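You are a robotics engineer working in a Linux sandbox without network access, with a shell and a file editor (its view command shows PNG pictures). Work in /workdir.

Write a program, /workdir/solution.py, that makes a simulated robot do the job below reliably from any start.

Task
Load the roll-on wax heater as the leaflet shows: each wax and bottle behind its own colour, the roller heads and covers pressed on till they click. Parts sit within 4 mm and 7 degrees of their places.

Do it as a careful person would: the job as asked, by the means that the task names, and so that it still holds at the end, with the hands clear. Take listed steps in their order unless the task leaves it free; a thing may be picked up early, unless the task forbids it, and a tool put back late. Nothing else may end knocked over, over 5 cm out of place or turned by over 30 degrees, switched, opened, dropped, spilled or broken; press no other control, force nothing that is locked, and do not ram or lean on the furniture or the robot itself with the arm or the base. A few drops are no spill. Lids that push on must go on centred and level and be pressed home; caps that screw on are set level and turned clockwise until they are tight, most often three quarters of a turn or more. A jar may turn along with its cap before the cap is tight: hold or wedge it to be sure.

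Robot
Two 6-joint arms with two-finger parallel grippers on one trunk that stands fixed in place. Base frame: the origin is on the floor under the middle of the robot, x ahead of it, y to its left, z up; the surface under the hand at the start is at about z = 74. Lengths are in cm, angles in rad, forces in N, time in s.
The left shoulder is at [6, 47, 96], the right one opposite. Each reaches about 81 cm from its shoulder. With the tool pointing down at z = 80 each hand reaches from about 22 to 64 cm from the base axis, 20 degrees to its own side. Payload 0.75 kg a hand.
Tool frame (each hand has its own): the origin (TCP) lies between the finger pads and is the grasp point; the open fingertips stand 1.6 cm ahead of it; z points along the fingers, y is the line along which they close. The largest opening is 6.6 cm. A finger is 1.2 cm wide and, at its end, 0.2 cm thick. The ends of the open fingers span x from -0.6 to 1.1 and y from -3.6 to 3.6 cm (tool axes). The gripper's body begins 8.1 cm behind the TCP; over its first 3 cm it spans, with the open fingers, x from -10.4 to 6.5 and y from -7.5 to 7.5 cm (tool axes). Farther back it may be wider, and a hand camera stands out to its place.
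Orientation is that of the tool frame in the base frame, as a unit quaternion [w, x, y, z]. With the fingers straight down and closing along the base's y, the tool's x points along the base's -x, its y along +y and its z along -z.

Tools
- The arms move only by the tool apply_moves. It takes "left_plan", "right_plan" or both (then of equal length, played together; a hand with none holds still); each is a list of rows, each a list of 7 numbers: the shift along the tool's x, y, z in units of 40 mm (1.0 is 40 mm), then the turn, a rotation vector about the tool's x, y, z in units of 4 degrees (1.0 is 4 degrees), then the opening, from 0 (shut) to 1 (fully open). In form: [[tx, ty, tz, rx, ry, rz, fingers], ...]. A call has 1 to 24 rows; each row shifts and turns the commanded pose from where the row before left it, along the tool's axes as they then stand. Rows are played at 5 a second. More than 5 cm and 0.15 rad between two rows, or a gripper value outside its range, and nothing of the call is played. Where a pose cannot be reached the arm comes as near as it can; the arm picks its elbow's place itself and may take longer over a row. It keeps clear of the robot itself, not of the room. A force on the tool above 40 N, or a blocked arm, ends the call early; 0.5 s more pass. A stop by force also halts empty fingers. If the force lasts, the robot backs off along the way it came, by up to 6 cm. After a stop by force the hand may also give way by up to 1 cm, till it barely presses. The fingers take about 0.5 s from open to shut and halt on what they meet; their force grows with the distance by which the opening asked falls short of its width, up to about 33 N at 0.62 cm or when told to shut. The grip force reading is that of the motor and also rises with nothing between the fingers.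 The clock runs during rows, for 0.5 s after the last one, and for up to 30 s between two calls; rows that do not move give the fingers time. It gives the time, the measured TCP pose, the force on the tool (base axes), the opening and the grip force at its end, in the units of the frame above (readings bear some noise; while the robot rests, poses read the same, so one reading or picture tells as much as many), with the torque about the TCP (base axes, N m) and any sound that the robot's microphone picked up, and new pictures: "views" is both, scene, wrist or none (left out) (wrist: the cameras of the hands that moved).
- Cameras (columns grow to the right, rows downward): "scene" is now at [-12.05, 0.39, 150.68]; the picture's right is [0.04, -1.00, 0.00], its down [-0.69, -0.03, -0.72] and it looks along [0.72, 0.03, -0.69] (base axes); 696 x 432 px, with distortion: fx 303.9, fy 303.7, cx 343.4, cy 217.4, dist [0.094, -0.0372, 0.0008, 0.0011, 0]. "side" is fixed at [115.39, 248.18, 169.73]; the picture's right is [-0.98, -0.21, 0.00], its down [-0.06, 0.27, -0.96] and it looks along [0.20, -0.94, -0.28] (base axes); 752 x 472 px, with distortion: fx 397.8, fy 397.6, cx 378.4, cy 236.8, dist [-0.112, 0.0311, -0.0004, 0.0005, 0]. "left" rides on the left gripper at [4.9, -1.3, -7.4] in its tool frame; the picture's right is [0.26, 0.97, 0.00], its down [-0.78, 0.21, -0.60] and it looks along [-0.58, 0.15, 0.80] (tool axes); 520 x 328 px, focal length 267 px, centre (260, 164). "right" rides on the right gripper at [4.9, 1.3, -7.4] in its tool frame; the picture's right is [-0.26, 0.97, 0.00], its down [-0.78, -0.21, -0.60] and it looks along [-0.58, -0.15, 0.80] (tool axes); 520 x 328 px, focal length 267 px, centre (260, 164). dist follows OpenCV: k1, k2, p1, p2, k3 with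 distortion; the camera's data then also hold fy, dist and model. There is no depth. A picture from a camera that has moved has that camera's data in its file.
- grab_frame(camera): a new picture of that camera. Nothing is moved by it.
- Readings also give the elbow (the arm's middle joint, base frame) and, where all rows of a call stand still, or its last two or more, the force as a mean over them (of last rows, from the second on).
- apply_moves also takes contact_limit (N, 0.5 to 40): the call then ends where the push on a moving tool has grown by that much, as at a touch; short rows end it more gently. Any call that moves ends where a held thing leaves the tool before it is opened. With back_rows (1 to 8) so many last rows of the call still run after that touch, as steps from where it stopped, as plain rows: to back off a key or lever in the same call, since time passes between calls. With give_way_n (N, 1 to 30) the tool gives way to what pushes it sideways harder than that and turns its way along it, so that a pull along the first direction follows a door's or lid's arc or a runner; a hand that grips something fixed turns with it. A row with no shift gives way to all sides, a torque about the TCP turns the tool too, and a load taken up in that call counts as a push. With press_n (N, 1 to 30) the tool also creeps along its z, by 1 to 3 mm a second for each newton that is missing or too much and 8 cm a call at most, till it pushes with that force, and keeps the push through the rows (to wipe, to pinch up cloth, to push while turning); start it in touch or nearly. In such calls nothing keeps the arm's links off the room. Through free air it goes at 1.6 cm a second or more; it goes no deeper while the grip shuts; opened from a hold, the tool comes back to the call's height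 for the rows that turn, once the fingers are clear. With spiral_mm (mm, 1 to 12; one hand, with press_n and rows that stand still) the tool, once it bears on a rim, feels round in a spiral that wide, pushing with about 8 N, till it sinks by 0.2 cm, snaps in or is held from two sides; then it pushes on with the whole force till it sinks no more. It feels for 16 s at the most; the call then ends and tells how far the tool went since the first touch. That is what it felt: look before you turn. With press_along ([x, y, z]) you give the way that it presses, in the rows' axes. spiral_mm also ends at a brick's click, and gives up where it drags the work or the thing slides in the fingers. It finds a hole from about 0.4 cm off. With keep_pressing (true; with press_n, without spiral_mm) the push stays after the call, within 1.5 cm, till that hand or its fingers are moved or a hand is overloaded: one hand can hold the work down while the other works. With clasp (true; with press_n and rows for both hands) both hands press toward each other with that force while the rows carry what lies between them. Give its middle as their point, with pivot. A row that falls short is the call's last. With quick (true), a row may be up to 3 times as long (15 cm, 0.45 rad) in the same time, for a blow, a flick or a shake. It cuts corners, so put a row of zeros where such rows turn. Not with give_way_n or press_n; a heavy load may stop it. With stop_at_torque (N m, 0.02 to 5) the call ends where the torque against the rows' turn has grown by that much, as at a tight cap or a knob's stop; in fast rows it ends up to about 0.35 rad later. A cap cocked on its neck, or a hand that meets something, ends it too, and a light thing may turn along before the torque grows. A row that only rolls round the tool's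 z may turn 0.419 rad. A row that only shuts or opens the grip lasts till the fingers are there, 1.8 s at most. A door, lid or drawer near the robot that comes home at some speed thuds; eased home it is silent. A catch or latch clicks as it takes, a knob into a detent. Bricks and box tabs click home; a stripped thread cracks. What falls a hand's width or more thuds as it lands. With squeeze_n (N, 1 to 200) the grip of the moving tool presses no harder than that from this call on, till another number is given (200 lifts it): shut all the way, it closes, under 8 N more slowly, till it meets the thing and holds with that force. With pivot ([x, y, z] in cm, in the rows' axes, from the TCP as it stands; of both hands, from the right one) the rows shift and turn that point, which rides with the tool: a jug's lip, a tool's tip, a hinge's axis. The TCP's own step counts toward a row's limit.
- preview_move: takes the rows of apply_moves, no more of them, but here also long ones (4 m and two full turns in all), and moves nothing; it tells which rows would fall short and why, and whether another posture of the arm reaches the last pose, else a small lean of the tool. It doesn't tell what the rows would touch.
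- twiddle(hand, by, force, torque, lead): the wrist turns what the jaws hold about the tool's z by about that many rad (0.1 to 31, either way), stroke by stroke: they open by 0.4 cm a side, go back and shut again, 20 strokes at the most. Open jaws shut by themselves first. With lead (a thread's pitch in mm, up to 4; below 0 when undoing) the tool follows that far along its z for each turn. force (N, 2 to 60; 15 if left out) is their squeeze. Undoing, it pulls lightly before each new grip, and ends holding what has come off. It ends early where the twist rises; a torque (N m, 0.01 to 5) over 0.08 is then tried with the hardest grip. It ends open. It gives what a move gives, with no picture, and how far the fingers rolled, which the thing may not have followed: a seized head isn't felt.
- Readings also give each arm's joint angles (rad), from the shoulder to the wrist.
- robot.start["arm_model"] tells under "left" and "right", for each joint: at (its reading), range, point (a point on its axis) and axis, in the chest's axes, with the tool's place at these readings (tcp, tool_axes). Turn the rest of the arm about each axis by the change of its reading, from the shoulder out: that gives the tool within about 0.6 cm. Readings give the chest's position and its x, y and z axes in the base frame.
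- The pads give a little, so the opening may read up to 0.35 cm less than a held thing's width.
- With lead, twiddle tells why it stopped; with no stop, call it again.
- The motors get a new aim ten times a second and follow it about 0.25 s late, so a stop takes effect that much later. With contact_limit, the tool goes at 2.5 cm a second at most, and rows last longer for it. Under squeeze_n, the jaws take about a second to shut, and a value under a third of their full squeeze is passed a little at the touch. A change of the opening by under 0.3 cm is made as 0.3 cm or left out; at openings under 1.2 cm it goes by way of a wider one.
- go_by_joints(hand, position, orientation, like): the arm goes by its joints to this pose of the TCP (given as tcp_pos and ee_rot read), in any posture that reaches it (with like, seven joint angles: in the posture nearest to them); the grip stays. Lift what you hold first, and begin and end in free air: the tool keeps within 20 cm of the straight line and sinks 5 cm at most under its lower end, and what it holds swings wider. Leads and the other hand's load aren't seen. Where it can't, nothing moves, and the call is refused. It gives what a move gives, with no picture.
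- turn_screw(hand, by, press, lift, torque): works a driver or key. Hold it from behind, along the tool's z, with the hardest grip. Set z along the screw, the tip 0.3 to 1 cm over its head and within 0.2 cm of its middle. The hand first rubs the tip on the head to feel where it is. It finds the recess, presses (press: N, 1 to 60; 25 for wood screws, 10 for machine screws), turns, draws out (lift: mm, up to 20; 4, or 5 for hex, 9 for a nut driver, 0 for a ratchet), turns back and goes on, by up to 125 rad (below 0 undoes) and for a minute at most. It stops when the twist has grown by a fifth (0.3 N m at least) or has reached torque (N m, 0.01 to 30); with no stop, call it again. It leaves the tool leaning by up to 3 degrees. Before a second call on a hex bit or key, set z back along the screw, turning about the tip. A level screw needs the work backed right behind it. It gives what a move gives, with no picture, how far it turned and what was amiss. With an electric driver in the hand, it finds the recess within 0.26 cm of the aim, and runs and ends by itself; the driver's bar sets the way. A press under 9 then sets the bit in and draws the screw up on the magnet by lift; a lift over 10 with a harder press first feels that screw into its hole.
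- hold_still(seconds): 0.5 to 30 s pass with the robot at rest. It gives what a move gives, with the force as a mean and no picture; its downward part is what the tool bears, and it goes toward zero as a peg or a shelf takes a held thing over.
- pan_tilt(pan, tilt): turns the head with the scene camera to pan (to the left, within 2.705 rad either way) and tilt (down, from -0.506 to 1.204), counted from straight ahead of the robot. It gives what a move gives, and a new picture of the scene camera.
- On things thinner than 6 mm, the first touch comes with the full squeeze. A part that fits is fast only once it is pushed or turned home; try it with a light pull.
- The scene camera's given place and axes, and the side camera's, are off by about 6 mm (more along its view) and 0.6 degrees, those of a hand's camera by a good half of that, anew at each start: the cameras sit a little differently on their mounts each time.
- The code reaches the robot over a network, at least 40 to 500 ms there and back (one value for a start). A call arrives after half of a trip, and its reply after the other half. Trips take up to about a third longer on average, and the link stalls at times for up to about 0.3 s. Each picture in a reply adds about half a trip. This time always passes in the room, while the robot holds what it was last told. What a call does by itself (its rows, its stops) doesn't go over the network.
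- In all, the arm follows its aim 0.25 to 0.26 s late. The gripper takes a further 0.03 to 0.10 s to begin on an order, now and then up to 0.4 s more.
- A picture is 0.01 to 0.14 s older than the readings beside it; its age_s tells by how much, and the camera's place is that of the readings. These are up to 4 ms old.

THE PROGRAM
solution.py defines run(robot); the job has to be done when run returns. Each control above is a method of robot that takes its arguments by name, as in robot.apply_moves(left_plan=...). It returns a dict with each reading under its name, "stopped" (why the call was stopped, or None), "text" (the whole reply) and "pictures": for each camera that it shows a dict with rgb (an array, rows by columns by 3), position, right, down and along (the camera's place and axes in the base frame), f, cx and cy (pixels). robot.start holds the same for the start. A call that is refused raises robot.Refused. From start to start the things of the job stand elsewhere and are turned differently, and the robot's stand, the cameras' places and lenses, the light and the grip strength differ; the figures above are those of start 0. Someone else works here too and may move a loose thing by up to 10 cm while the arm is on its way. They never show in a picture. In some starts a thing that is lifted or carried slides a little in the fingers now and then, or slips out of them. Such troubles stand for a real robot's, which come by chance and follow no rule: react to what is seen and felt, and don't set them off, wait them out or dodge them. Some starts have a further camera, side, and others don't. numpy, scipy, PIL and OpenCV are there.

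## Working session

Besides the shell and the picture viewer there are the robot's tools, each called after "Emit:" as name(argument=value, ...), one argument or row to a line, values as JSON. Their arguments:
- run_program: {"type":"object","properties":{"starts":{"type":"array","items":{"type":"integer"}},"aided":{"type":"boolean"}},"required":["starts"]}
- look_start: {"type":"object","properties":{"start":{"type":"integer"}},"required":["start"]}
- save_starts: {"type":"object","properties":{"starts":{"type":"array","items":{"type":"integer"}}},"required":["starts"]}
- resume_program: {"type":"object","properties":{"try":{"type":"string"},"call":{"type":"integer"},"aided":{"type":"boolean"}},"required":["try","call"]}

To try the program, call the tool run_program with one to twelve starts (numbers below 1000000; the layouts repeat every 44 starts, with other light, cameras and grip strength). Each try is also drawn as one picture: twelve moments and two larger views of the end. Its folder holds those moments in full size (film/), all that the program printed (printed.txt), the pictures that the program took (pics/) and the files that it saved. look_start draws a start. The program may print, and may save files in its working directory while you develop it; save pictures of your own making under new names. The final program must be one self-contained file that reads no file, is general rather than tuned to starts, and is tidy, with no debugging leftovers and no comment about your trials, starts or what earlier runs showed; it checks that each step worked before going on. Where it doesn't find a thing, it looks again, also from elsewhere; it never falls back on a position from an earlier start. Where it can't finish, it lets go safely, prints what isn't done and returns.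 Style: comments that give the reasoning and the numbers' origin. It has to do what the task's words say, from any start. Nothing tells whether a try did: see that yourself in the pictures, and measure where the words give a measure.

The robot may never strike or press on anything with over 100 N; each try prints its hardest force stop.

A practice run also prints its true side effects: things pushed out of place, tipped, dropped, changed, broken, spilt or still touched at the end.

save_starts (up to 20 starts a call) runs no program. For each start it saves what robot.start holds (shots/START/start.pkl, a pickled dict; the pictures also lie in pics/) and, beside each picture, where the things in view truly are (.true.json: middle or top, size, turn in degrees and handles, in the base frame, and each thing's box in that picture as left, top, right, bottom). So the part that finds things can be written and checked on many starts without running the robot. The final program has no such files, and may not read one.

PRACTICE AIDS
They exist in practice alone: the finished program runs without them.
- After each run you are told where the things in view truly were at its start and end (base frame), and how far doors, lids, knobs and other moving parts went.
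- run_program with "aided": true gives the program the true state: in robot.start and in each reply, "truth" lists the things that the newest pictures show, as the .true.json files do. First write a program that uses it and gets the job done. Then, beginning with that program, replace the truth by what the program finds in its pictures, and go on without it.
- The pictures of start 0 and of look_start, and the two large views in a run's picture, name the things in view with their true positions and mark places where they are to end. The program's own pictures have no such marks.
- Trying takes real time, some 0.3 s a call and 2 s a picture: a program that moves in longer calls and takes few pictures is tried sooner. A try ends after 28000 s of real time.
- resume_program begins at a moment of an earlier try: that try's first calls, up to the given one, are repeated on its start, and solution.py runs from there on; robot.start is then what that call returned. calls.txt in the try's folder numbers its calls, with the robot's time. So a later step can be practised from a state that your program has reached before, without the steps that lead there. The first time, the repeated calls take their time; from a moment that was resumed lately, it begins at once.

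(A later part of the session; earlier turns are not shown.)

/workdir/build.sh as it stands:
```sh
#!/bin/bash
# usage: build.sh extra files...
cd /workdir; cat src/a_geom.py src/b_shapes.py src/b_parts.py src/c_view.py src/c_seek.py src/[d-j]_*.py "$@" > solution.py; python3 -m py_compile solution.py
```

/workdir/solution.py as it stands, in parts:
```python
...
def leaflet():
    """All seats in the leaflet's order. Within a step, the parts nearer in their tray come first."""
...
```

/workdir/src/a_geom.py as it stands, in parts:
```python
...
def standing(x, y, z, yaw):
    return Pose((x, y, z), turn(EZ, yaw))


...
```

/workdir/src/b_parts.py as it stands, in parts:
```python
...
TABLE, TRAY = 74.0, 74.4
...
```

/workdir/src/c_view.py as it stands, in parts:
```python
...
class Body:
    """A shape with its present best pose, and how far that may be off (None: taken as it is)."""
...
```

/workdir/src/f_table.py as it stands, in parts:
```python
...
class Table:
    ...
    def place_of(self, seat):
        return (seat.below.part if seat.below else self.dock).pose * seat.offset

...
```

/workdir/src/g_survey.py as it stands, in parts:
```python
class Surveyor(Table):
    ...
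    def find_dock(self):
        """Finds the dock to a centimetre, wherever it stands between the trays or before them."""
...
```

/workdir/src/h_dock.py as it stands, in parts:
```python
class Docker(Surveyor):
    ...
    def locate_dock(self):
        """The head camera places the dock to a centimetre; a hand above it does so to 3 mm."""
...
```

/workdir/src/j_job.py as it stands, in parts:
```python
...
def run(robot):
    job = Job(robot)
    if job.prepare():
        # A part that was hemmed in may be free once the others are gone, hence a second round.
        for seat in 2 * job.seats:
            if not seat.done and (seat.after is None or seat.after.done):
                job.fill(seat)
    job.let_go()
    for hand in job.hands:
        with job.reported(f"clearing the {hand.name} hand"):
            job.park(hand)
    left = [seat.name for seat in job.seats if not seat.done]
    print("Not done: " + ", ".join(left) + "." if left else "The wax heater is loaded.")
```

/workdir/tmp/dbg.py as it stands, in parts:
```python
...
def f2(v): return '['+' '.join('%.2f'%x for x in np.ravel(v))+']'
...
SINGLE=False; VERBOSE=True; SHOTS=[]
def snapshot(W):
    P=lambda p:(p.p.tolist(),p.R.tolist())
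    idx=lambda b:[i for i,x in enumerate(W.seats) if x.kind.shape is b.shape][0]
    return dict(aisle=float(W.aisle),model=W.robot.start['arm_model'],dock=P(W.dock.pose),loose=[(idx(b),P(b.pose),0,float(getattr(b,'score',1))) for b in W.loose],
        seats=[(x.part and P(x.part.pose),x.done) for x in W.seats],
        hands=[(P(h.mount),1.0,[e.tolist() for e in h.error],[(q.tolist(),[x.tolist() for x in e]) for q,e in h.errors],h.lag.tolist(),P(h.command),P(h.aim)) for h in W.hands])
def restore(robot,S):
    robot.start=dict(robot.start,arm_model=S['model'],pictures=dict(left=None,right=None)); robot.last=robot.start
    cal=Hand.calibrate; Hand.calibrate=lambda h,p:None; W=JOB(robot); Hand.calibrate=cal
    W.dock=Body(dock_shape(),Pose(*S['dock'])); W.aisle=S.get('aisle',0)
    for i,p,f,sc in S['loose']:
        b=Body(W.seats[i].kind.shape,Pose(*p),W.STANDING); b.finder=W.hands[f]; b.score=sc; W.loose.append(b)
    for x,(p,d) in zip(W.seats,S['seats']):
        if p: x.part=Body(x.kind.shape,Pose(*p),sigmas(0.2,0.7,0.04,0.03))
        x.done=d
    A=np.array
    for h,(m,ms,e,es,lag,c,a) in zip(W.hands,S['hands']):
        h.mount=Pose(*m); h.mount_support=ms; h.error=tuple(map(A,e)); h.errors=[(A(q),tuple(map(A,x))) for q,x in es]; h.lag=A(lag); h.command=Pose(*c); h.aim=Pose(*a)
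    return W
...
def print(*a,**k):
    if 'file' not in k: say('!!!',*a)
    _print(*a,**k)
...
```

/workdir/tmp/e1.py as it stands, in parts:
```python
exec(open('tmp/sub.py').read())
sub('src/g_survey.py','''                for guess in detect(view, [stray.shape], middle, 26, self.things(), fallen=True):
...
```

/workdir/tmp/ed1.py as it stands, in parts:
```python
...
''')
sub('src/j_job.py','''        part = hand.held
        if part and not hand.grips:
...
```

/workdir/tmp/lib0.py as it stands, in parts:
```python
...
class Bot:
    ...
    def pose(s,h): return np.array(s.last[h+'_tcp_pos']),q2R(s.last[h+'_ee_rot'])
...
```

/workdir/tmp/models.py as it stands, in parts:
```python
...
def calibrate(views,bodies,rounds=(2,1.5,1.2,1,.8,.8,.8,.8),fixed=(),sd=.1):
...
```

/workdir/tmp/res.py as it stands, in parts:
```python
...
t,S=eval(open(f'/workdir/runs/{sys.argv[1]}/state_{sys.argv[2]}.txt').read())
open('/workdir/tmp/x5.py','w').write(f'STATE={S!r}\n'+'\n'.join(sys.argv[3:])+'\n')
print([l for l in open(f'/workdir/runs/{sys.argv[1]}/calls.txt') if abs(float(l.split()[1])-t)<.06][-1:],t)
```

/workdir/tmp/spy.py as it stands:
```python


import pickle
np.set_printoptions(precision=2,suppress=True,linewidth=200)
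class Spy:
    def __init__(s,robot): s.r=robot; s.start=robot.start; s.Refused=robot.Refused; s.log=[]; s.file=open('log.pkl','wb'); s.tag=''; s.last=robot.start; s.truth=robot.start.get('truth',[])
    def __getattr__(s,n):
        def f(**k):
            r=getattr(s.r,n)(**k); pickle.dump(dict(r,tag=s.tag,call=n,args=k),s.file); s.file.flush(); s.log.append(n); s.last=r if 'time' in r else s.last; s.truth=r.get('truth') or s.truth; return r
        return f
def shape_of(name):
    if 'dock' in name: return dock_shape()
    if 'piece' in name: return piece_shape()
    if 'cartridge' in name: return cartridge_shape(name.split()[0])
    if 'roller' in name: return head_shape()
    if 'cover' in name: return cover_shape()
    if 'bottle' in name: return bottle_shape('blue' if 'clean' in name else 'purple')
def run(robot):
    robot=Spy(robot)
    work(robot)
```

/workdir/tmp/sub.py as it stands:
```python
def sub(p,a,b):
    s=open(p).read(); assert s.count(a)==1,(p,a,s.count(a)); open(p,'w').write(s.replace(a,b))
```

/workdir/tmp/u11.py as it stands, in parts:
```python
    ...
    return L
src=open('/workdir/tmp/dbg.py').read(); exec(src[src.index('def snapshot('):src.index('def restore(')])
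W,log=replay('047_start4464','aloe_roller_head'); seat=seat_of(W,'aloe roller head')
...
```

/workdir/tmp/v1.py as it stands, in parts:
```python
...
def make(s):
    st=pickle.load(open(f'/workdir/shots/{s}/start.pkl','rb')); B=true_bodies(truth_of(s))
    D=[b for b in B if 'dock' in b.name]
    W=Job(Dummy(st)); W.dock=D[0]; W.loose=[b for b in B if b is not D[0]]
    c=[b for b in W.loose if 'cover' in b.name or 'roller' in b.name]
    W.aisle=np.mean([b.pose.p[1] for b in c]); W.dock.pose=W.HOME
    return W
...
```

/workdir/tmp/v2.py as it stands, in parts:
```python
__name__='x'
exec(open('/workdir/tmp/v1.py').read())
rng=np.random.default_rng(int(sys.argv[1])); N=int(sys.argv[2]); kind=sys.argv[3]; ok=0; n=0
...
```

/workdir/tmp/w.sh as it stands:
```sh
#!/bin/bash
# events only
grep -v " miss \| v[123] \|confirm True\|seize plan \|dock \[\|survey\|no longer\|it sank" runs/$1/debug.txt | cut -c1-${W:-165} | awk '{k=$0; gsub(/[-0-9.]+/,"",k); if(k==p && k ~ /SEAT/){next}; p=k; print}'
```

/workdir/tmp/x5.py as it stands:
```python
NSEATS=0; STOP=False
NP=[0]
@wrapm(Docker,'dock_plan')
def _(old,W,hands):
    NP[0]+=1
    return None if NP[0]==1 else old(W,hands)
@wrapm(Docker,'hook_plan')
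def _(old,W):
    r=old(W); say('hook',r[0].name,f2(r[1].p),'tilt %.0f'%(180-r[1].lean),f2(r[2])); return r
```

```bash
cd /workdir && grep -n pan_tilt runs/054_start7449/calls.txt; cat > tmp/v3.py <<'E'
__name__='x'
exec(open('/workdir/tmp/v1.py').read())
src=open('/workdir/tmp/dbg.py').read(); exec(src[src.index('def snapshot('):src.index('def restore(')])
W=make(9); W.dock.pose=standing(27.5,-0.3,TABLE,-91)
W.loose=[b for b in W.loose if not any(k in b.name for k in ('piece','aloe','honey'))]
for b in W.loose:
    b.shape=[x.kind.shape for x in W.seats if np.allclose(x.kind.shape.size,b.shape.size) and np.allclose(x.kind.shape.spots[:1],b.shape.spots[:1])][0]; print(b.name,f2(b.pose.p))
for x in W.seats[:5]: x.part=Body(x.kind.shape,W.place_of(x)); x.done=True
open('/workdir/tmp/x5.py','w').write('STATE='+repr(snapshot(W))+'''
FIRST=5; NSEATS=6
def PRE(W):
    for h in W.hands:
        h.command=h.aim=h.read; h.calibrate(W.robot.grab_frame(camera=h.name)['pictures'][h.name])
    for b in W.loose: b.astray=b.shape is W.seats[5].kind.shape
    W.find_dock(); W.locate_dock()
''')
E
python3 tmp/v3.py && ./build.sh tmp/spy.py tmp/dbg.py tmp/x5.py
```

```text
3:3 8.8 s pan_tilt
55:55 222.8 s pan_tilt
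68:68 259.0 s pan_tilt
266:266 775.0 s pan_tilt
rose wax cartridge [64.90 -34.00 74.40]
wax cleanser bottle [44.20 42.00 74.40]
wax oil bottle [44.20 -34.30 74.40]
roller head [44.20 -23.30 74.40]
heater cover [44.20 31.00 74.40]
roller head [51.10 -23.30 74.40]
heater cover [51.10 31.00 74.40]
roller head [58.00 -23.30 74.40]
heater cover [58.00 31.00 74.40]
```

```bash
cd /workdir && sed -i 's/make(9)/make(13)/' tmp/v3.py && python3 tmp/v3.py && ./build.sh tmp/spy.py tmp/dbg.py tmp/x5.py
```

```text
rose wax cartridge [69.90 -39.00 74.40]
wax cleanser bottle [49.20 37.00 74.40]
wax oil bottle [49.20 -39.30 74.40]
roller head [49.20 -28.30 74.40]
heater cover [49.20 26.00 74.40]
roller head [56.10 -28.30 74.40]
heater cover [56.10 26.00 74.40]
roller head [63.00 -28.30 74.40]
heater cover [63.00 26.00 74.40]
```

Emit:
resume_program(
  try="054_start7449",
  call=266,
  aided=true,
)

```text
start 7449: the program ran to its end; ended at 1044 s after 94 calls; force stops 0; side effects: none; picture: runs/055_start7449/film.png
truly, at the start (base frame, cm): wax heater dock middle [53.7, -0.2, 75.7], turned -105.0 degrees; wax hand piece middle [56.1, 36.7, 78.7], turned -94.0 degrees; honey wax cartridge middle [63.0, -39.0, 79.7], turned -85.0 degrees; wax hand piece middle [63.0, 36.7, 78.7], turned -91.0 degrees; rose wax cartridge middle [69.9, -39.0, 79.7], turned -89.0 degrees; wax hand piece middle [69.9, 36.7, 78.7], turned -88.0 degrees; aloe wax cartridge middle [56.1, -39.0, 79.7], turned -93.0 degrees; wax cleanser bottle middle [49.2, 37.0, 79.2], turned -100.0 degrees; wax oil bottle middle [49.2, -39.3, 79.2], turned -80.0 degrees; roller head middle [49.2, -28.3, 75.8], turned -95.0 degrees; heater cover middle [49.2, 26.0, 77.4], turned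 -86.0 degrees; roller head middle [56.1, -28.3, 75.8], turned -89.0 degrees; heater cover middle [56.1, 26.0, 77.4], turned -91.0 degrees; roller head middle [63.0, -28.3, 75.8], turned -83.0 degrees; heater cover middle [63.0, 26.0, 77.4], turned -96.0 degrees; wax tray middle [59.5, -33.5, 74.6], turned -90.0 degrees
truly, at the end (base frame, cm): wax heater dock middle [27.5, -0.3, 75.7], turned -91.0 degrees; wax hand piece middle [28.4, 7.7, 79.6], turned 89.0 degrees; honey wax cartridge middle [28.4, 7.7, 81.2], turned 89.0 degrees; wax hand piece middle [28.3, -0.4, 79.6], turned -91.0 degrees; rose wax cartridge middle [28.3, -0.4, 81.2], turned -91.0 degrees; wax hand piece middle [28.3, -8.3, 79.6], turned -91.0 degrees; aloe wax cartridge middle [28.3, -8.3, 81.2], turned 89.0 degrees; wax cleanser bottle middle [49.2, 37.0, 79.2], turned -100.0 degrees; wax oil bottle middle [49.2, -39.3, 79.2], turned -80.0 degrees; roller head middle [49.2, -28.3, 75.8], turned -95.0 degrees; heater cover middle [49.2, 26.0, 77.4], turned -86.0 degrees; roller head middle [56.1, -28.3, 75.8], turned -89.0 degrees; heater cover middle [56.1, 26.0, 77.4], turned -91.0 degrees; roller head middle [63.0, -28.3, 75.8], turned -83.0 degrees; heater cover middle [63.0, 26.0, 77.4], turned -96.0 degrees
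not done: [] rss MB 306
```

```bash
cd /workdir && W=200 tmp/w.sh 055_start7449; grep -n "miss " runs/055_start7449/debug.txt | cut -c1-140 | head -24; cat runs/053_start6519/printed.txt
```

```text
#4 SEAT rose cartridge t 795.3 cpu 16
  #6-8 inspect [75.08 -41.34 75.41] lean 90 sc 0.63 -> [77.04 -42.30 74.24] lean 99 sup 0.76 true [77.5, -42.5, 75.9] tilt 98 yaw -103.0
  #8 seize plan_move right [77.04 -42.30 74.24] lean 99 tool tilt 42 w 5.0/6.6 true [77.5, -42.5, 75.9] tilt 98 yaw -103.0
  #19 set down [42.00 -1.15 75.20] lean 90
  #21-23 inspect [42.24 -2.18 75.28] lean 90 sc 0.86 -> [42.32 -2.83 73.94] lean 92 sup 0.80 true [42.5, -1.9, 75.2] tilt 90 yaw -5.0
  #23 seize plan_move left [42.32 -2.83 73.94] lean 92 tool tilt 36 w 5.0/6.6 true [42.5, -1.9, 75.2] tilt 90 yaw -5.0
  #36 set down [42.00 -1.15 79.30] lean 0
  #39-41 inspect [40.74 -2.20 79.47] lean 1 sc 0.77 -> [41.07 -2.68 77.94] lean 1 sup 0.75 true [41.3, -2.0, 79.3] tilt 0 yaw 175.0
  #77-87 poke 0.27
7:      #13 r miss r[-0.16 0.76 0.24] p[-0.05 0.07 -1.08] F [5.50 0.70 -4.00] w 4.92 
8:      #14 r miss r[-1.08 0.76 -0.16] p[-0.21 -0.28 -0.75] F [3.80 2.50 -3.50] w 4.92 
9:      #15 r miss r[-0.98 -0.00 -0.18] p[-0.10 -0.30 -0.46] F [0.00 0.50 0.50] w 4.92 
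10:      #16 r miss r[-0.91 0.00 -0.00] p[-0.17 -0.28 -0.56] F [-2.20 -2.50 0.70] w 4.92 
11:      #17 r miss r[-0.54 0.07 -0.15] p[0.05 -0.05 -0.15] F [-2.70 -2.60 0.90] w 4.92 
12:      #18 r miss r[-0.36 0.03 -0.07] p[0.09 -0.02 -0.12] F [-2.10 -1.40 1.40] w 6.59 
19:      #30 l miss r[1.16 0.79 -0.17] p[-0.09 0.15 -1.15] F [0.20 0.40 -3.20] w 4.92 
20:      #32 l miss r[0.21 -0.02 -0.08] p[-0.11 -0.16 -0.25] F [-2.90 2.40 0.50] w 4.92 
21:      #33 l miss r[0.50 -0.09 -0.05] p[-0.11 -0.02 -0.23] F [-3.70 1.80 1.00] w 4.92 
22:      #34 l miss r[-0.86 -0.31 -0.35] p[0.18 -0.26 0.75] F [-3.40 4.10 7.40] w 4.92 
23:      #35 l miss r[-0.85 -0.36 -0.13] p[0.19 -0.26 0.50] F [0.00 0.40 1.10] w 6.59 
30:      #47 r miss r[-0.10 0.35 0.22] p[-0.13 -0.13 -0.44] F [1.30 2.00 -4.10] w 2.34 
31:      #48 r miss r[0.57 -0.89 0.02] p[-0.18 0.10 0.83] F [3.40 7.30 -0.80] w 2.34 
33:      #53 r miss r[0.90 -1.40 0.04] p[0.02 -0.15 1.37] F [0.30 -0.20 -0.60] w 2.34 
34:      #54 r miss r[-0.10 -0.12 0.18] p[0.02 0.02 0.11] F [0.20 -0.70 -1.00] w 2.34 
35:      #55 r miss r[0.32 -0.36 0.10] p[0.11 0.14 0.29] F [-0.30 0.50 0.40] w 2.34 
36:      #56 r miss r[0.06 -0.13 -0.31] p[0.08 0.14 0.16] F [-1.70 -3.20 -0.20] w 2.34 
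37:      #57 r miss r[0.06 0.21 0.17] p[-0.03 0.03 0.10] F [-0.90 -1.80 -0.60] w 2.34 
39:      #59 r miss r[0.23 -0.31 0.09] p[0.23 -0.09 0.23] F [-0.20 0.10 6.10] w 2.34 
40:      #60 r miss r[1.13 -0.70 0.01] p[0.20 0.12 1.37] F [-1.60 -1.20 17.80] w 2.34 
41:      #61 r miss r[1.21 -0.78 0.01] p[0.20 0.12 1.31] F [-1.10 -3.10 20.60] w 2.34 
42:      #62 r miss r[0.80 -0.55 -0.08] p[0.20 0.16 1.02] F [-1.70 -3.20 10.70] w 2.34 
43:      #63 r miss r[0.39 -0.32 -0.16] p[0.24 0.15 0.13] F [1.30 3.40 19.80] w 2.34 
44:      #64 r miss r[0.15 -0.24 -0.08] p[0.25 0.15 0.29] F [0.70 2.20 19.20] w 2.34 
honey hand piece: the held part is not to be seen
aloe hand piece: a part is no longer where it was
aloe hand piece: a pose is beyond the left arm's reach
honey roller head: the fingers missed the part (opening 1.3 cm)
The wax heater is loaded.
```

View /workdir/runs/055_start7449/film.png

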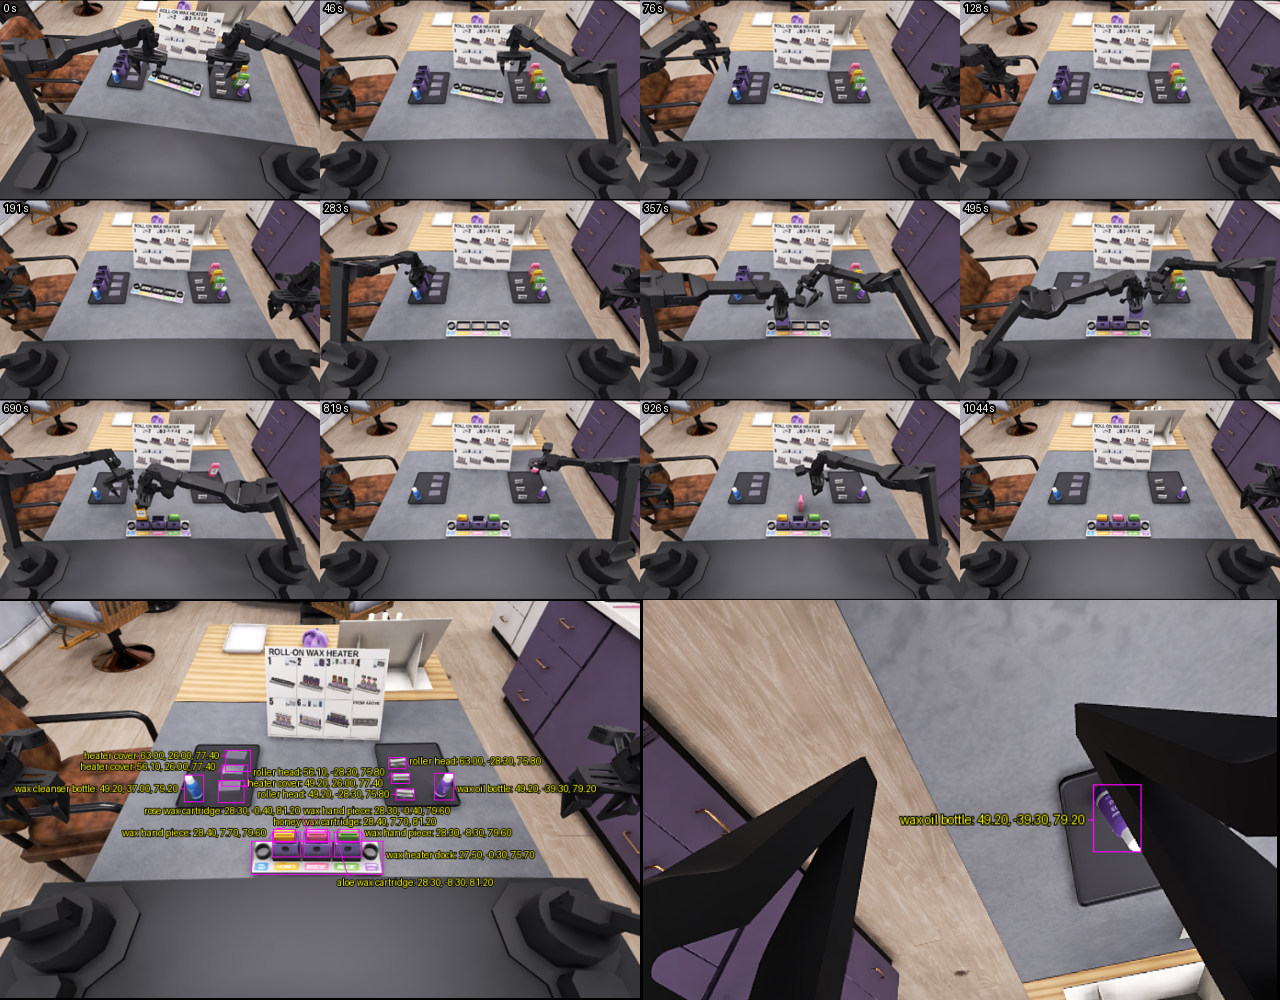

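```bash
cd /workdir && ./build.sh && sed -n 1,45p solution.py; grep -n -i "trial\|\bruns\?\b\|earlier\|debug\|\bstarts\? [0-9]\|practice\|observed\|measured\|TODO" solution.py | cut -c1-170; python3 -m pyflakes solution.py 2>&1 | head; awk 'length>135' solution.py | wc -l; cat src/i_load.py
```

```text
import copy
import itertools
import re
from collections import Counter
from contextlib import contextmanager, suppress
from functools import cached_property, lru_cache, partial

import cv2
import numpy as np
from scipy.spatial.transform import Rotation

# ---------------------------------------------------------------- geometry
# Lengths are cm and angles degrees unless a name or comment says otherwise.
EX, EY, EZ = np.eye(3)


def unit(v):
    return v / np.maximum(np.linalg.norm(v, axis=-1, keepdims=True), 1e-12)


def turn(axis, degrees):
    return Rotation.from_rotvec(np.radians(degrees) * unit(np.asarray(axis, float))).as_matrix()


def rotvec(R):
    return Rotation.from_matrix(R).as_rotvec()


def wrap(degrees, period=360.0):
    return (degrees + period / 2) % period - period / 2


class Pose:
    """A rigid placement: rotation matrix R and position p."""

    def __init__(self, p=(0, 0, 0), R=np.eye(3)):
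        self.p, self.R = np.array(p, float), np.array(R, float)

    def __mul__(self, other):
        return Pose(self.p + self.R @ other.p, self.R @ other.R)

    def inverse(self):
        return Pose(-self.R.T @ self.p, self.R.T)

    def carry(self, points):
83:    The origin is the middle of the foot, x runs along the length and z is up. Each edge sample
224:# All sizes were measured by fitting these models to close pictures from the hand cameras.
390:# Middle and half width of the hues (degrees) of the first five COLOURS, measured on the parts.
789:        body, trials = Body(shape, pose, loose), [copy.copy(view) for view in views]
790:        for trial in trials:
791:            lock(trial, [body], screens, reach=1.5, rolls=[0], tries=1)
792:        fit(trials, [body], screens, (3, 2, 1.3, 1))
794:        for trial in trials:
795:            rate(trial, body, screens)
1107:        """Settles twice from above at a new place, where earlier misses count for little."""
1117:            # One that runs out of time leaves the command aside, where it has last led the tool.
2115:            trial = copy.copy(view)
2116:            trial.prior = view.frame
2117:            lock(trial, [Body(part.shape, guesses[-1])], [*others, *screens], reach=1.5, rolls=(0, -3, 3))
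2118:            guesses.append(view.frame * trial.frame.inverse() * guesses[-1])
2124:            trials = [copy.copy(view) for view in views]
2125:            for trial in trials:
2126:                if trial.watching:
2127:                    trial.prior, trial.spread = trial.frame, sigmas(0.05, 0.05, 0.02, 0.02)
2128:            fit(trials, [part], [*others, *screens], (3.5, 2.5, 1.6, 1.0))
2130:            results.append((merit(part) - 0.15 * surprise @ surprise, part.pose, [t.frame for t in trials]))
2442:def run(robot):
python3.13: No module named pyflakes
1


class Loader(Taker):
    """Puts the parts in their seats. One hand works; the other watches it from the side."""

    def posts(self, watcher, target, obstacles):
        """Poses for the watching hand on either side of the row, 90 degrees apart as seen from the target."""
        posts, labels = [], self.dock.pose.carry([(0, -4.6, PLATE)])
        for side in (1, -1):
            options = []
            for off, elevation, distance, below in itertools.product(
                    (45, 35, 55, 25), (14, 20, 28, 36, 46), (24, 28, 32), (16, 8, 22)):
                # The dock sets the picture right, so it is to lie in the half that the fingers leave free.
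                over = np.degrees((target[2] - TABLE - RIM - 1) / distance) * np.cos(np.radians(elevation))
                pose = watcher.aimed(target, -watcher.side * (90 + side * off), elevation, distance, below - over)
                if watcher.reaches(pose, 6) and in_sight(pose.carry(watcher.mount.p), labels, None, [self.PLINTH]).all():
                    options.append((abs(off - 45) + abs(elevation - 26) + 3 * distance + 1.5 * abs(below - 16), pose))
            for _, pose in sorted(options, key=lambda o: o[0]):
                if self.room(watcher, pose, obstacles) > 2.8:
                    posts.append(pose)
                    break
        if not posts:
            raise Trouble("there is no place to watch from")
        return sorted(posts, key=lambda pose: np.linalg.norm(pose.p - watcher.pose.p))

    def take_post(self, seat):
        watcher = self.other(seat.hand)
        watcher.fingers = 1
        if np.linalg.norm(watcher.pose.p - seat.posts[0].p) > 3:
            self.travel(watcher, seat.posts[0])
        return watcher

    def watch(self, watcher, reply=None):
        """The watching hand's picture, set right by the dock and its load."""
        view = watcher.view(reply)
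        if lock(view, self.loaded, [*self.other(watcher).bodies(), *self.loose, self.PLINTH], reach=3.0) < 0.38:
            raise Trouble("the dock is not where it was")
        watcher.learn(view)
        view.watching = True
        return view

    def look(self, seat, both=True):
        """A picture of the seat from the post that the watcher stands at, or one from each post."""
        watcher = self.take_post(seat)
        views = [self.watch(watcher)]
        if both and len(seat.posts) > 1:
            seat.posts.reverse()
            # The straight way would cut in toward the working hand, so the watcher swings round.
            target = self.place_of(seat).p + (seat.kind.entry + 1) * EZ
            middle = watcher.aimed(target, -90 * watcher.side, 42, 29, 16)
            self.travel(watcher, self.raised(watcher, middle, 3, unit(middle.p - target), seat.hand.bodies()))
            views.append(self.watch(watcher, self.travel(watcher, seat.posts[0], views="wrist")))
        return views

    def measure(self, views, part, screens):
        """Fits a part at the dock, and what is already on it, to pictures that show it."""
        screens = [*screens, *self.loose, self.PLINTH]
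        others = [body for body in self.loaded if body is not part]
        guesses = [part.pose]
        for view in views:
            trial = copy.copy(view)
            trial.prior = view.frame
            lock(trial, [Body(part.shape, guesses[-1])], [*others, *screens], reach=1.5, rolls=(0, -3, 3))
            guesses.append(view.frame * trial.frame.inverse() * guesses[-1])
        if part.shape.clear:
            # Its edges are faint beside those that show through it.
            guesses += [part.pose.shifted(0.35 * s * e) for s in (-1, 1) for e in (EX, EY, EZ)]
        results = []
        for part.pose in guesses:
            trials = [copy.copy(view) for view in views]
            for trial in trials:
                if trial.watching:
                    trial.prior, trial.spread = trial.frame, sigmas(0.05, 0.05, 0.02, 0.02)
            fit(trials, [part], [*others, *screens], (3.5, 2.5, 1.6, 1.0))
            surprise = part.pose.twist_from(part.prior) / part.spread
            results.append((merit(part) - 0.15 * surprise @ surprise, part.pose, [t.frame for t in trials]))
        _, part.pose, frames = max(results, key=lambda r: r[0])
        for view, frame in zip(views, frames):
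            view.frame = frame
        fit(views, [part, *others], screens, (2, 1.3, 1.0, 0.8))
        return part.support

    def sight(self, seat, both=True):
        """Measures the held part, and so how it truly sits under the hand. Gives whether that is
        as it was thought to be, to the 2.5 mm and 2 degrees that the seats' chamfers take up.

        One picture tells little along its line of sight; there the last measurement holds."""
        hand, part = seat.hand, seat.hand.held
        views, own = self.look(seat, both or part.shape.clear), []
        self.check_grip(hand)
        part.pose = part.prior = hand.pose * hand.hold
        part.spread = sigmas(3, 3, 0.6, 0.5) if len(views) > 1 else sigmas(0.7, 0.7, 0.08, 0.08)
        if part.shape.clear:
            # The hand's own camera sees the dock through it, and its edges from near by.
            own = [hand.view()]
            if Trace(own[0], self.dock, self.loaded).weight.sum() > 40:
                lock(own[0], self.loaded, [*self.loose, self.PLINTH], reach=1.5)
                part.pose = own[0].frame * hand.hold
        if self.measure(views + own, part, hand.bodies()[:2]) < 0.4:
            if not both:
                return self.sight(seat)
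            raise Trouble("the held part is not to be seen")
        for view in own:
            hand.learn(view)
        surprise = part.pose.twist_from(part.prior)
        if part.shape.clear and np.linalg.norm(surprise[:3]) < np.radians(4):
            # Faint edges give its middle well, but its turn only to 1.5 degrees: that is averaged.
            middle, part.pose = part.middle, part.prior.moved(surprise / 2)
            part.pose = part.pose.shifted(middle - part.middle)
            surprise = part.pose.twist_from(part.prior)
        hand.hold = hand.pose.inverse() * part.pose
        return np.linalg.norm(surprise[3:]) < 0.25 and np.linalg.norm(surprise[:3]) < np.radians(2)

    def press(self, hand, tool, limit, by_height):
        """Pushes down toward a pose of the tool till the part is home, or the force reads `limit`.

        Home is told by a click, or `by_height` where that is known well enough.
        Some 6 N of that reading are the joints' own friction, and the arm gives 1 cm to 10 N."""
        height, push, sunk = hand.pose.p[2] - tool.p[2], 0, np.inf
        for _ in range(40):
            left = limit + 3 - hand.force[2]
            aim = max(height - np.clip(left / 10, 0.4, 1.5), 0) if height > 0.9 else 0
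            # While the part slides, the push is kept. Where it stands or is nearly home, it grows.
            push = max(hand.force[2] - 6, 0) if height > 0.9 and sunk > 0.2 else push + min(left, 5)
            if hand.meets(tool.shifted(aim * EZ), push=-push * EZ, stride=0.5):
                return
            sunk = height - (hand.pose.p[2] - tool.p[2])
            height -= sunk
            home = height < 0.3 and sunk < 0.1 if by_height else hand.clicked
            # Going deeper than the seat allows, the fingers are sliding on the part or past it.
            if home or height < -0.5 or hand.force[2] > limit and sunk < 0.2:
                break
        hand.go(tool.shifted(height * EZ), push=-2 * EZ)

    def put(self, hand, seat):
        """Brings the held part into its seat and lets go of it."""
        kind, part = seat.kind, hand.held

        def way_round(spare, yaws=None):
            setting = self.setting(hand, seat, hand.hold, spare, yaws)
            if setting is None:
                raise Trouble(f"the {kind.name} cannot be brought to its seat in this grip")
            return setting[1]

        def tool(height=0):
            return self.place_of(seat) * standing(0, 0, height, yaw) * hand.hold.inverse()

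        yaw = way_round(2)
        first = self.raised(hand, tool(kind.over + 1), 2.5)
        seat.hand, seat.reading, hand.clicked = hand, hand.as_read(tool()), False
        seat.posts = self.posts(self.other(hand), self.place_of(seat).p + (kind.entry + 1) * EZ,
                                hand.bodies(tool(), WIDEST) + hand.bodies(first))
        # A hand that has taken its part in the aisle stands where the watcher is to go, so it goes first.
        if hand.side * (hand.pose.p[1] - self.aisle) < 17:
            self.park(self.other(hand))
        else:
            self.take_post(seat)
        self.carry(hand, first)
        for attempt in range(4):
            # The part may have slid in the fingers, so that the arm no longer reaches the seat with it.
            self.sight(seat)
            way_round(-1, [yaw])
            # Under a load the arm sags by up to 2 cm. That is trimmed away up here, clear of all rims.
            hand.steady(hand.pulled_in(tool(first.p[2] - tool().p[2])))
            if self.enter(seat, tool, attempt > 0) and self.push_in(seat, tool):
                break
            if seat.below and self.sticks(seat):
                self.press(hand, tool(), 35, by_height=not kind.clicks)
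                break
            hand.go(hand.pulled_in(hand.pose.shifted((first.p[2] - hand.pose.p[2]) * EZ)), stride=1.0)
        else:
            raise Trouble(f"the {kind.name} does not go in")
        # If it has slid in the fingers, it is higher than they tell, never lower than its seat.
        part.pose = hand.pose * hand.hold
        part.pose = part.pose.shifted(max(self.place_of(seat).p[2] - part.pose.p[2], 0) * EZ)
        seat.reading = hand.read
        hand.grip(kind.opening)
        hand.held, seat.part = None, part

    def enter(self, seat, tool, careful):
        """Lines the held part up and lowers it into the mouth of its seat. Gives whether it went in.

        `tool` gives the tool's pose for a height of the part above its seat."""
        hand, kind = seat.hand, seat.kind

        def line_up(height, both, rounds=3):
            hand.steady(tool(height))
            for left in range(rounds)[::-1]:
                if self.sight(seat, both) or not left:
                    return hand.run_up(tool(height), -EZ)
                hand.settle(tool(height), -EZ)
                both = True

        def on_rim():
            return not hand.clicked and hand.pose.p[2] - tool().p[2] > kind.entry - 0.32

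        hand.go(hand.pulled_in(tool(kind.over + 1.2)), stride=1.5, contact_limit=12)
        if kind.over > kind.entry and all(
                hand.meets(*line_up(kind.over + 0.7, True, rounds), tool(kind.entry + 1), stride=1.0, contact_limit=12)
                for rounds in (1, 2, 3)):
            # Both ends of a clear cover look alike. One that never passes the roller is shut below.
            hand.hold = hand.hold * Pose(kind.shape.size[2] * EZ, turn(EX, 180))
            raise Trouble(f"the {kind.name} is upside down")
        # A part that meets a rim instead of the opening stays behind by the 7 mm of this try.
        hand.go(*line_up(kind.entry + 0.5, careful), tool(kind.entry - 0.7), stride=0.5)
        if on_rim():
            hand.go(tool(kind.entry - 0.7), push=-4 * EZ)
        if on_rim():
            self.feel_in(seat)
        return not on_rim()

    def feel_in(self, seat):
        """Lets a part that bears on a rim find the opening by touch, and takes that as where it is."""
        hand = seat.hand
        hand.feel_round()
        part = hand.pose * hand.hold
        hand.hold = hand.pose.inverse() * part.shifted((self.place_of(seat).p - part.p) * (1, 1, 0))

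    def push_in(self, seat, tool):
        """Presses the held part down from the mouth of its seat. Gives whether it may be let go.

        A deep fit that has jammed in its first 1.5 cm would tip over, and so would a shallow one
        that is not home. That may hang on the chamfer, locked by the very push: it is felt in anew."""
        hand, kind = seat.hand, seat.kind

        def jammed():
            return not hand.clicked and hand.pose.p[2] - tool().p[2] > max(kind.entry - 1.5, 0.15)

        self.press(hand, tool(), 28, by_height=not kind.clicks)
        if kind.clicks and jammed():
            hand.go(tool(), push=-4 * EZ)
            self.feel_in(seat)
            self.press(hand, tool(), 34, by_height=False)
        return not jammed()

    def sticks(self, seat):
        """Whether the held part sticks in a tight mouth, so that it takes the hand piece up with it.

        It is raised by 1.5 cm for this, which leaves the hand piece within its socket."""
        hand, piece, low = seat.hand, (seat.below.below or seat.below).part, seat.hand.pose
        hand.go(hand.pulled_in(low.shifted(1.5 * EZ)), stride=0.5)
        view, = self.look(seat, both=False)
        view.prior, view.spread = view.frame, sigmas(0.05, 0.05, 0.02, 0.02)
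        stayed, risen = (Body(piece.shape, piece.pose.shifted(shift), sigmas(2, 2, 0.15, 0.15))
                         for shift in (0, hand.pose.p - low.p))
        for body in (stayed, risen):
            fit([view], [body], [*self.things(piece), *hand.bodies()], (3.5, 2.5, 1.6, 1.0))
        return risen.support > stayed.support

    def find_seated(self, seat):
        """Measures a part that has been let go in its seat, and gives whether it is to be seen.

        If it fits badly there it may have tipped, but a looser fit has to be clearly better."""
        part, views, fits = seat.part, self.look(seat), []
        tipped = [part.pose * Pose(R=turn(axis, angle)) for axis in (EX, EY) for angle in (-15, 15)]
        for guess in (part.pose, part.pose, *tipped):
            part.pose = part.prior = guess
            part.spread = sigmas(8, 4, 1, 1) if fits else sigmas(1.5, 2, 0.3, 0.4)
            fits.append((self.measure(views, part, seat.hand.bodies()) - 0.1 * bool(fits), part.pose))
            if fits[-1][0] > 0.58:
                break
        support, part.pose = max(fits, key=lambda f: f[0])
        return support > 0.4

    def secure(self, seat):
        """Checks that a part sits as it should, and presses it home if it only stands proud.

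        One that is askew or gone counts as loose again."""
        hand, kind, part = seat.hand, seat.kind, seat.part
        for attempt in range(4):
            hand.go(self.raised(hand, hand.pose, 2.5), stride=1.5)
            seen = self.find_seated(seat)
            place = self.place_of(seat)
            miss = part.pose.p - place.p
            askew = max(part.pose.lean, 0 if kind.shape.round else abs(wrap(part.pose.yaw - place.yaw, 180)))
            # Three quarters of the task's 4 mm and 7 degrees leave room for the error of measuring.
            in_line = seen and np.linalg.norm(miss[:2]) < 0.3 and askew < 5.2
            if hand.clicked if kind.clicks else in_line and miss[2] < 0.25:
                pose = part.pose if in_line else place
                part.pose = part.prior = standing(*pose.p[:2], place.p[2], pose.yaw)
                part.spread, seat.done = sigmas(0.2, 0.7, 0.04, 0.03), True
                return
            if not seen or np.linalg.norm(miss[:2]) > 0.4 or askew > 9:
                break
            if attempt == 3:
                if seat.below and not kind.clicks:
                    # It stays, since pulling on it would lift the part that it is wedged in.
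                    raise Trouble(f"the {kind.name} does not go home")
                break
            self.poke(seat, miss[2])
            part.pose = part.pose.shifted(-miss[2] * EZ)
        seat.part, part.astray = None, not seen
        self.loose.append(part)
        raise Trouble(f"the {kind.name} does not sit as it should")

    def poke(self, seat, height):
        """Presses on the top of a part that stands `height` above its seat.

        Fingertips 6 mm apart stand firmly on a flat top, and astride the crest of a roller."""
        hand, kind = seat.hand, seat.kind

        def tool(height):
            # The part lay midway between the fingers, which tells more than the pictures do.
            left = hand.as_true(seat.reading)
            top = left.inverse().carry(self.place_of(seat).carry((0, 0, kind.shape.size[2])))
            return (left * Pose((top - fingertip(left.R) @ left.R) * (1, 0, 1))).shifted(height * EZ)

        hand.fingers = 0.6 / WIDEST
        self.travel(hand, self.raised(hand, tool(height), 2.5))
        hand.settle(tool(height + 0.8), -EZ)
        self.press(hand, tool(-0.2), 33, by_height=False)
        hand.go(tool(height + 1.5))
        hand.fingers = 1
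```

```bash
cd /workdir && python3 - <<'E'
exec(open('tmp/sub.py').read())
s=open('src/a_geom.py').read()
if not s.startswith('"""'):
    open('src/a_geom.py','w').write('''"""Loads the roll-on wax heater as its leaflet shows.

The dock is first slid to where both arms reach it from above. Then come the hand pieces, the wax
cartridges, the roller heads, the covers and the bottles. The arms' readings are off by more than
the fits allow, so everything is placed by fitting edge models to pictures: one hand brings a part,
and the other's camera measures it against the dock. Heads and covers count as done on their click,
the rest when they are seen to sit right. A part that was moved or has fallen is sought again.
"""
'''+s)
if '2 * job.seats' in open('src/j_job.py').read():
    sub('src/j_job.py','''        # A part that was hemmed in may be free once the others are gone, hence a second round.
        for seat in 2 * job.seats:
''','''        # A part that was hemmed in may be free once others are gone. So each step of the leaflet
        # gets a second round before the next one begins, and a last round goes over all.
        steps = itertools.groupby(job.seats, key=lambda seat: seat.kind.name)
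        for seat in [seat for _, step in steps for seat in 2 * list(step)] + job.seats:
''')
E
./build.sh; cp solution.py tmp/solution_056.py; diff tmp/solution_053.py solution.py; python3 - <<'E'
import itertools, solution as s
seats=s.leaflet()
print([x.name for x in [seat for _, step in itertools.groupby(seats, key=lambda seat: seat.kind.name) for seat in 2 * list(step)]])
E
```

```text
0a1,8
> """Loads the roll-on wax heater as its leaflet shows.
> 
> The dock is first slid to where both arms reach it from above. Then come the hand pieces, the wax
> cartridges, the roller heads, the covers and the bottles. The arms' readings are off by more than
> the fits allow, so everything is placed by fitting edge models to pictures: one hand brings a part,
> and the other's camera measures it against the dock. Heads and covers count as done on their click,
> the rest when they are seen to sit right. A part that was moved or has fallen is sought again.
> """
1866a1875,1877
>         elif part.pose.lean > 60 and shoulder > 4:
>             # Of one that has toppled away from the robot, only the foot may be within reach.
>             points += [(25, (0, 0, 0.28 * shoulder)), (40, (0, 0, 1.0))]
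2442,2443c2453,2456
<         # A part that was hemmed in may be free once the others are gone, hence a second round.
<         for seat in 2 * job.seats:
---
>         # A part that was hemmed in may be free once others are gone. So each step of the leaflet
>         # gets a second round before the next one begins, and a last round goes over all.
>         steps = itertools.groupby(job.seats, key=lambda seat: seat.kind.name)
>         for seat in [seat for _, step in steps for seat in 2 * list(step)] + job.seats:
['honey hand piece', 'rose hand piece', 'aloe hand piece', 'honey hand piece', 'rose hand piece', 'aloe hand piece', 'aloe cartridge', 'honey cartridge', 'rose cartridge', 'aloe cartridge', 'honey cartridge', 'rose cartridge', 'aloe roller head', 'rose roller head', 'honey roller head', 'aloe roller head', 'rose roller head', 'honey roller head', 'aloe cover', 'rose cover', 'honey cover', 'aloe cover', 'rose cover', 'honey cover', 'blue bottle', 'purple bottle', 'blue bottle', 'purple bottle']
```

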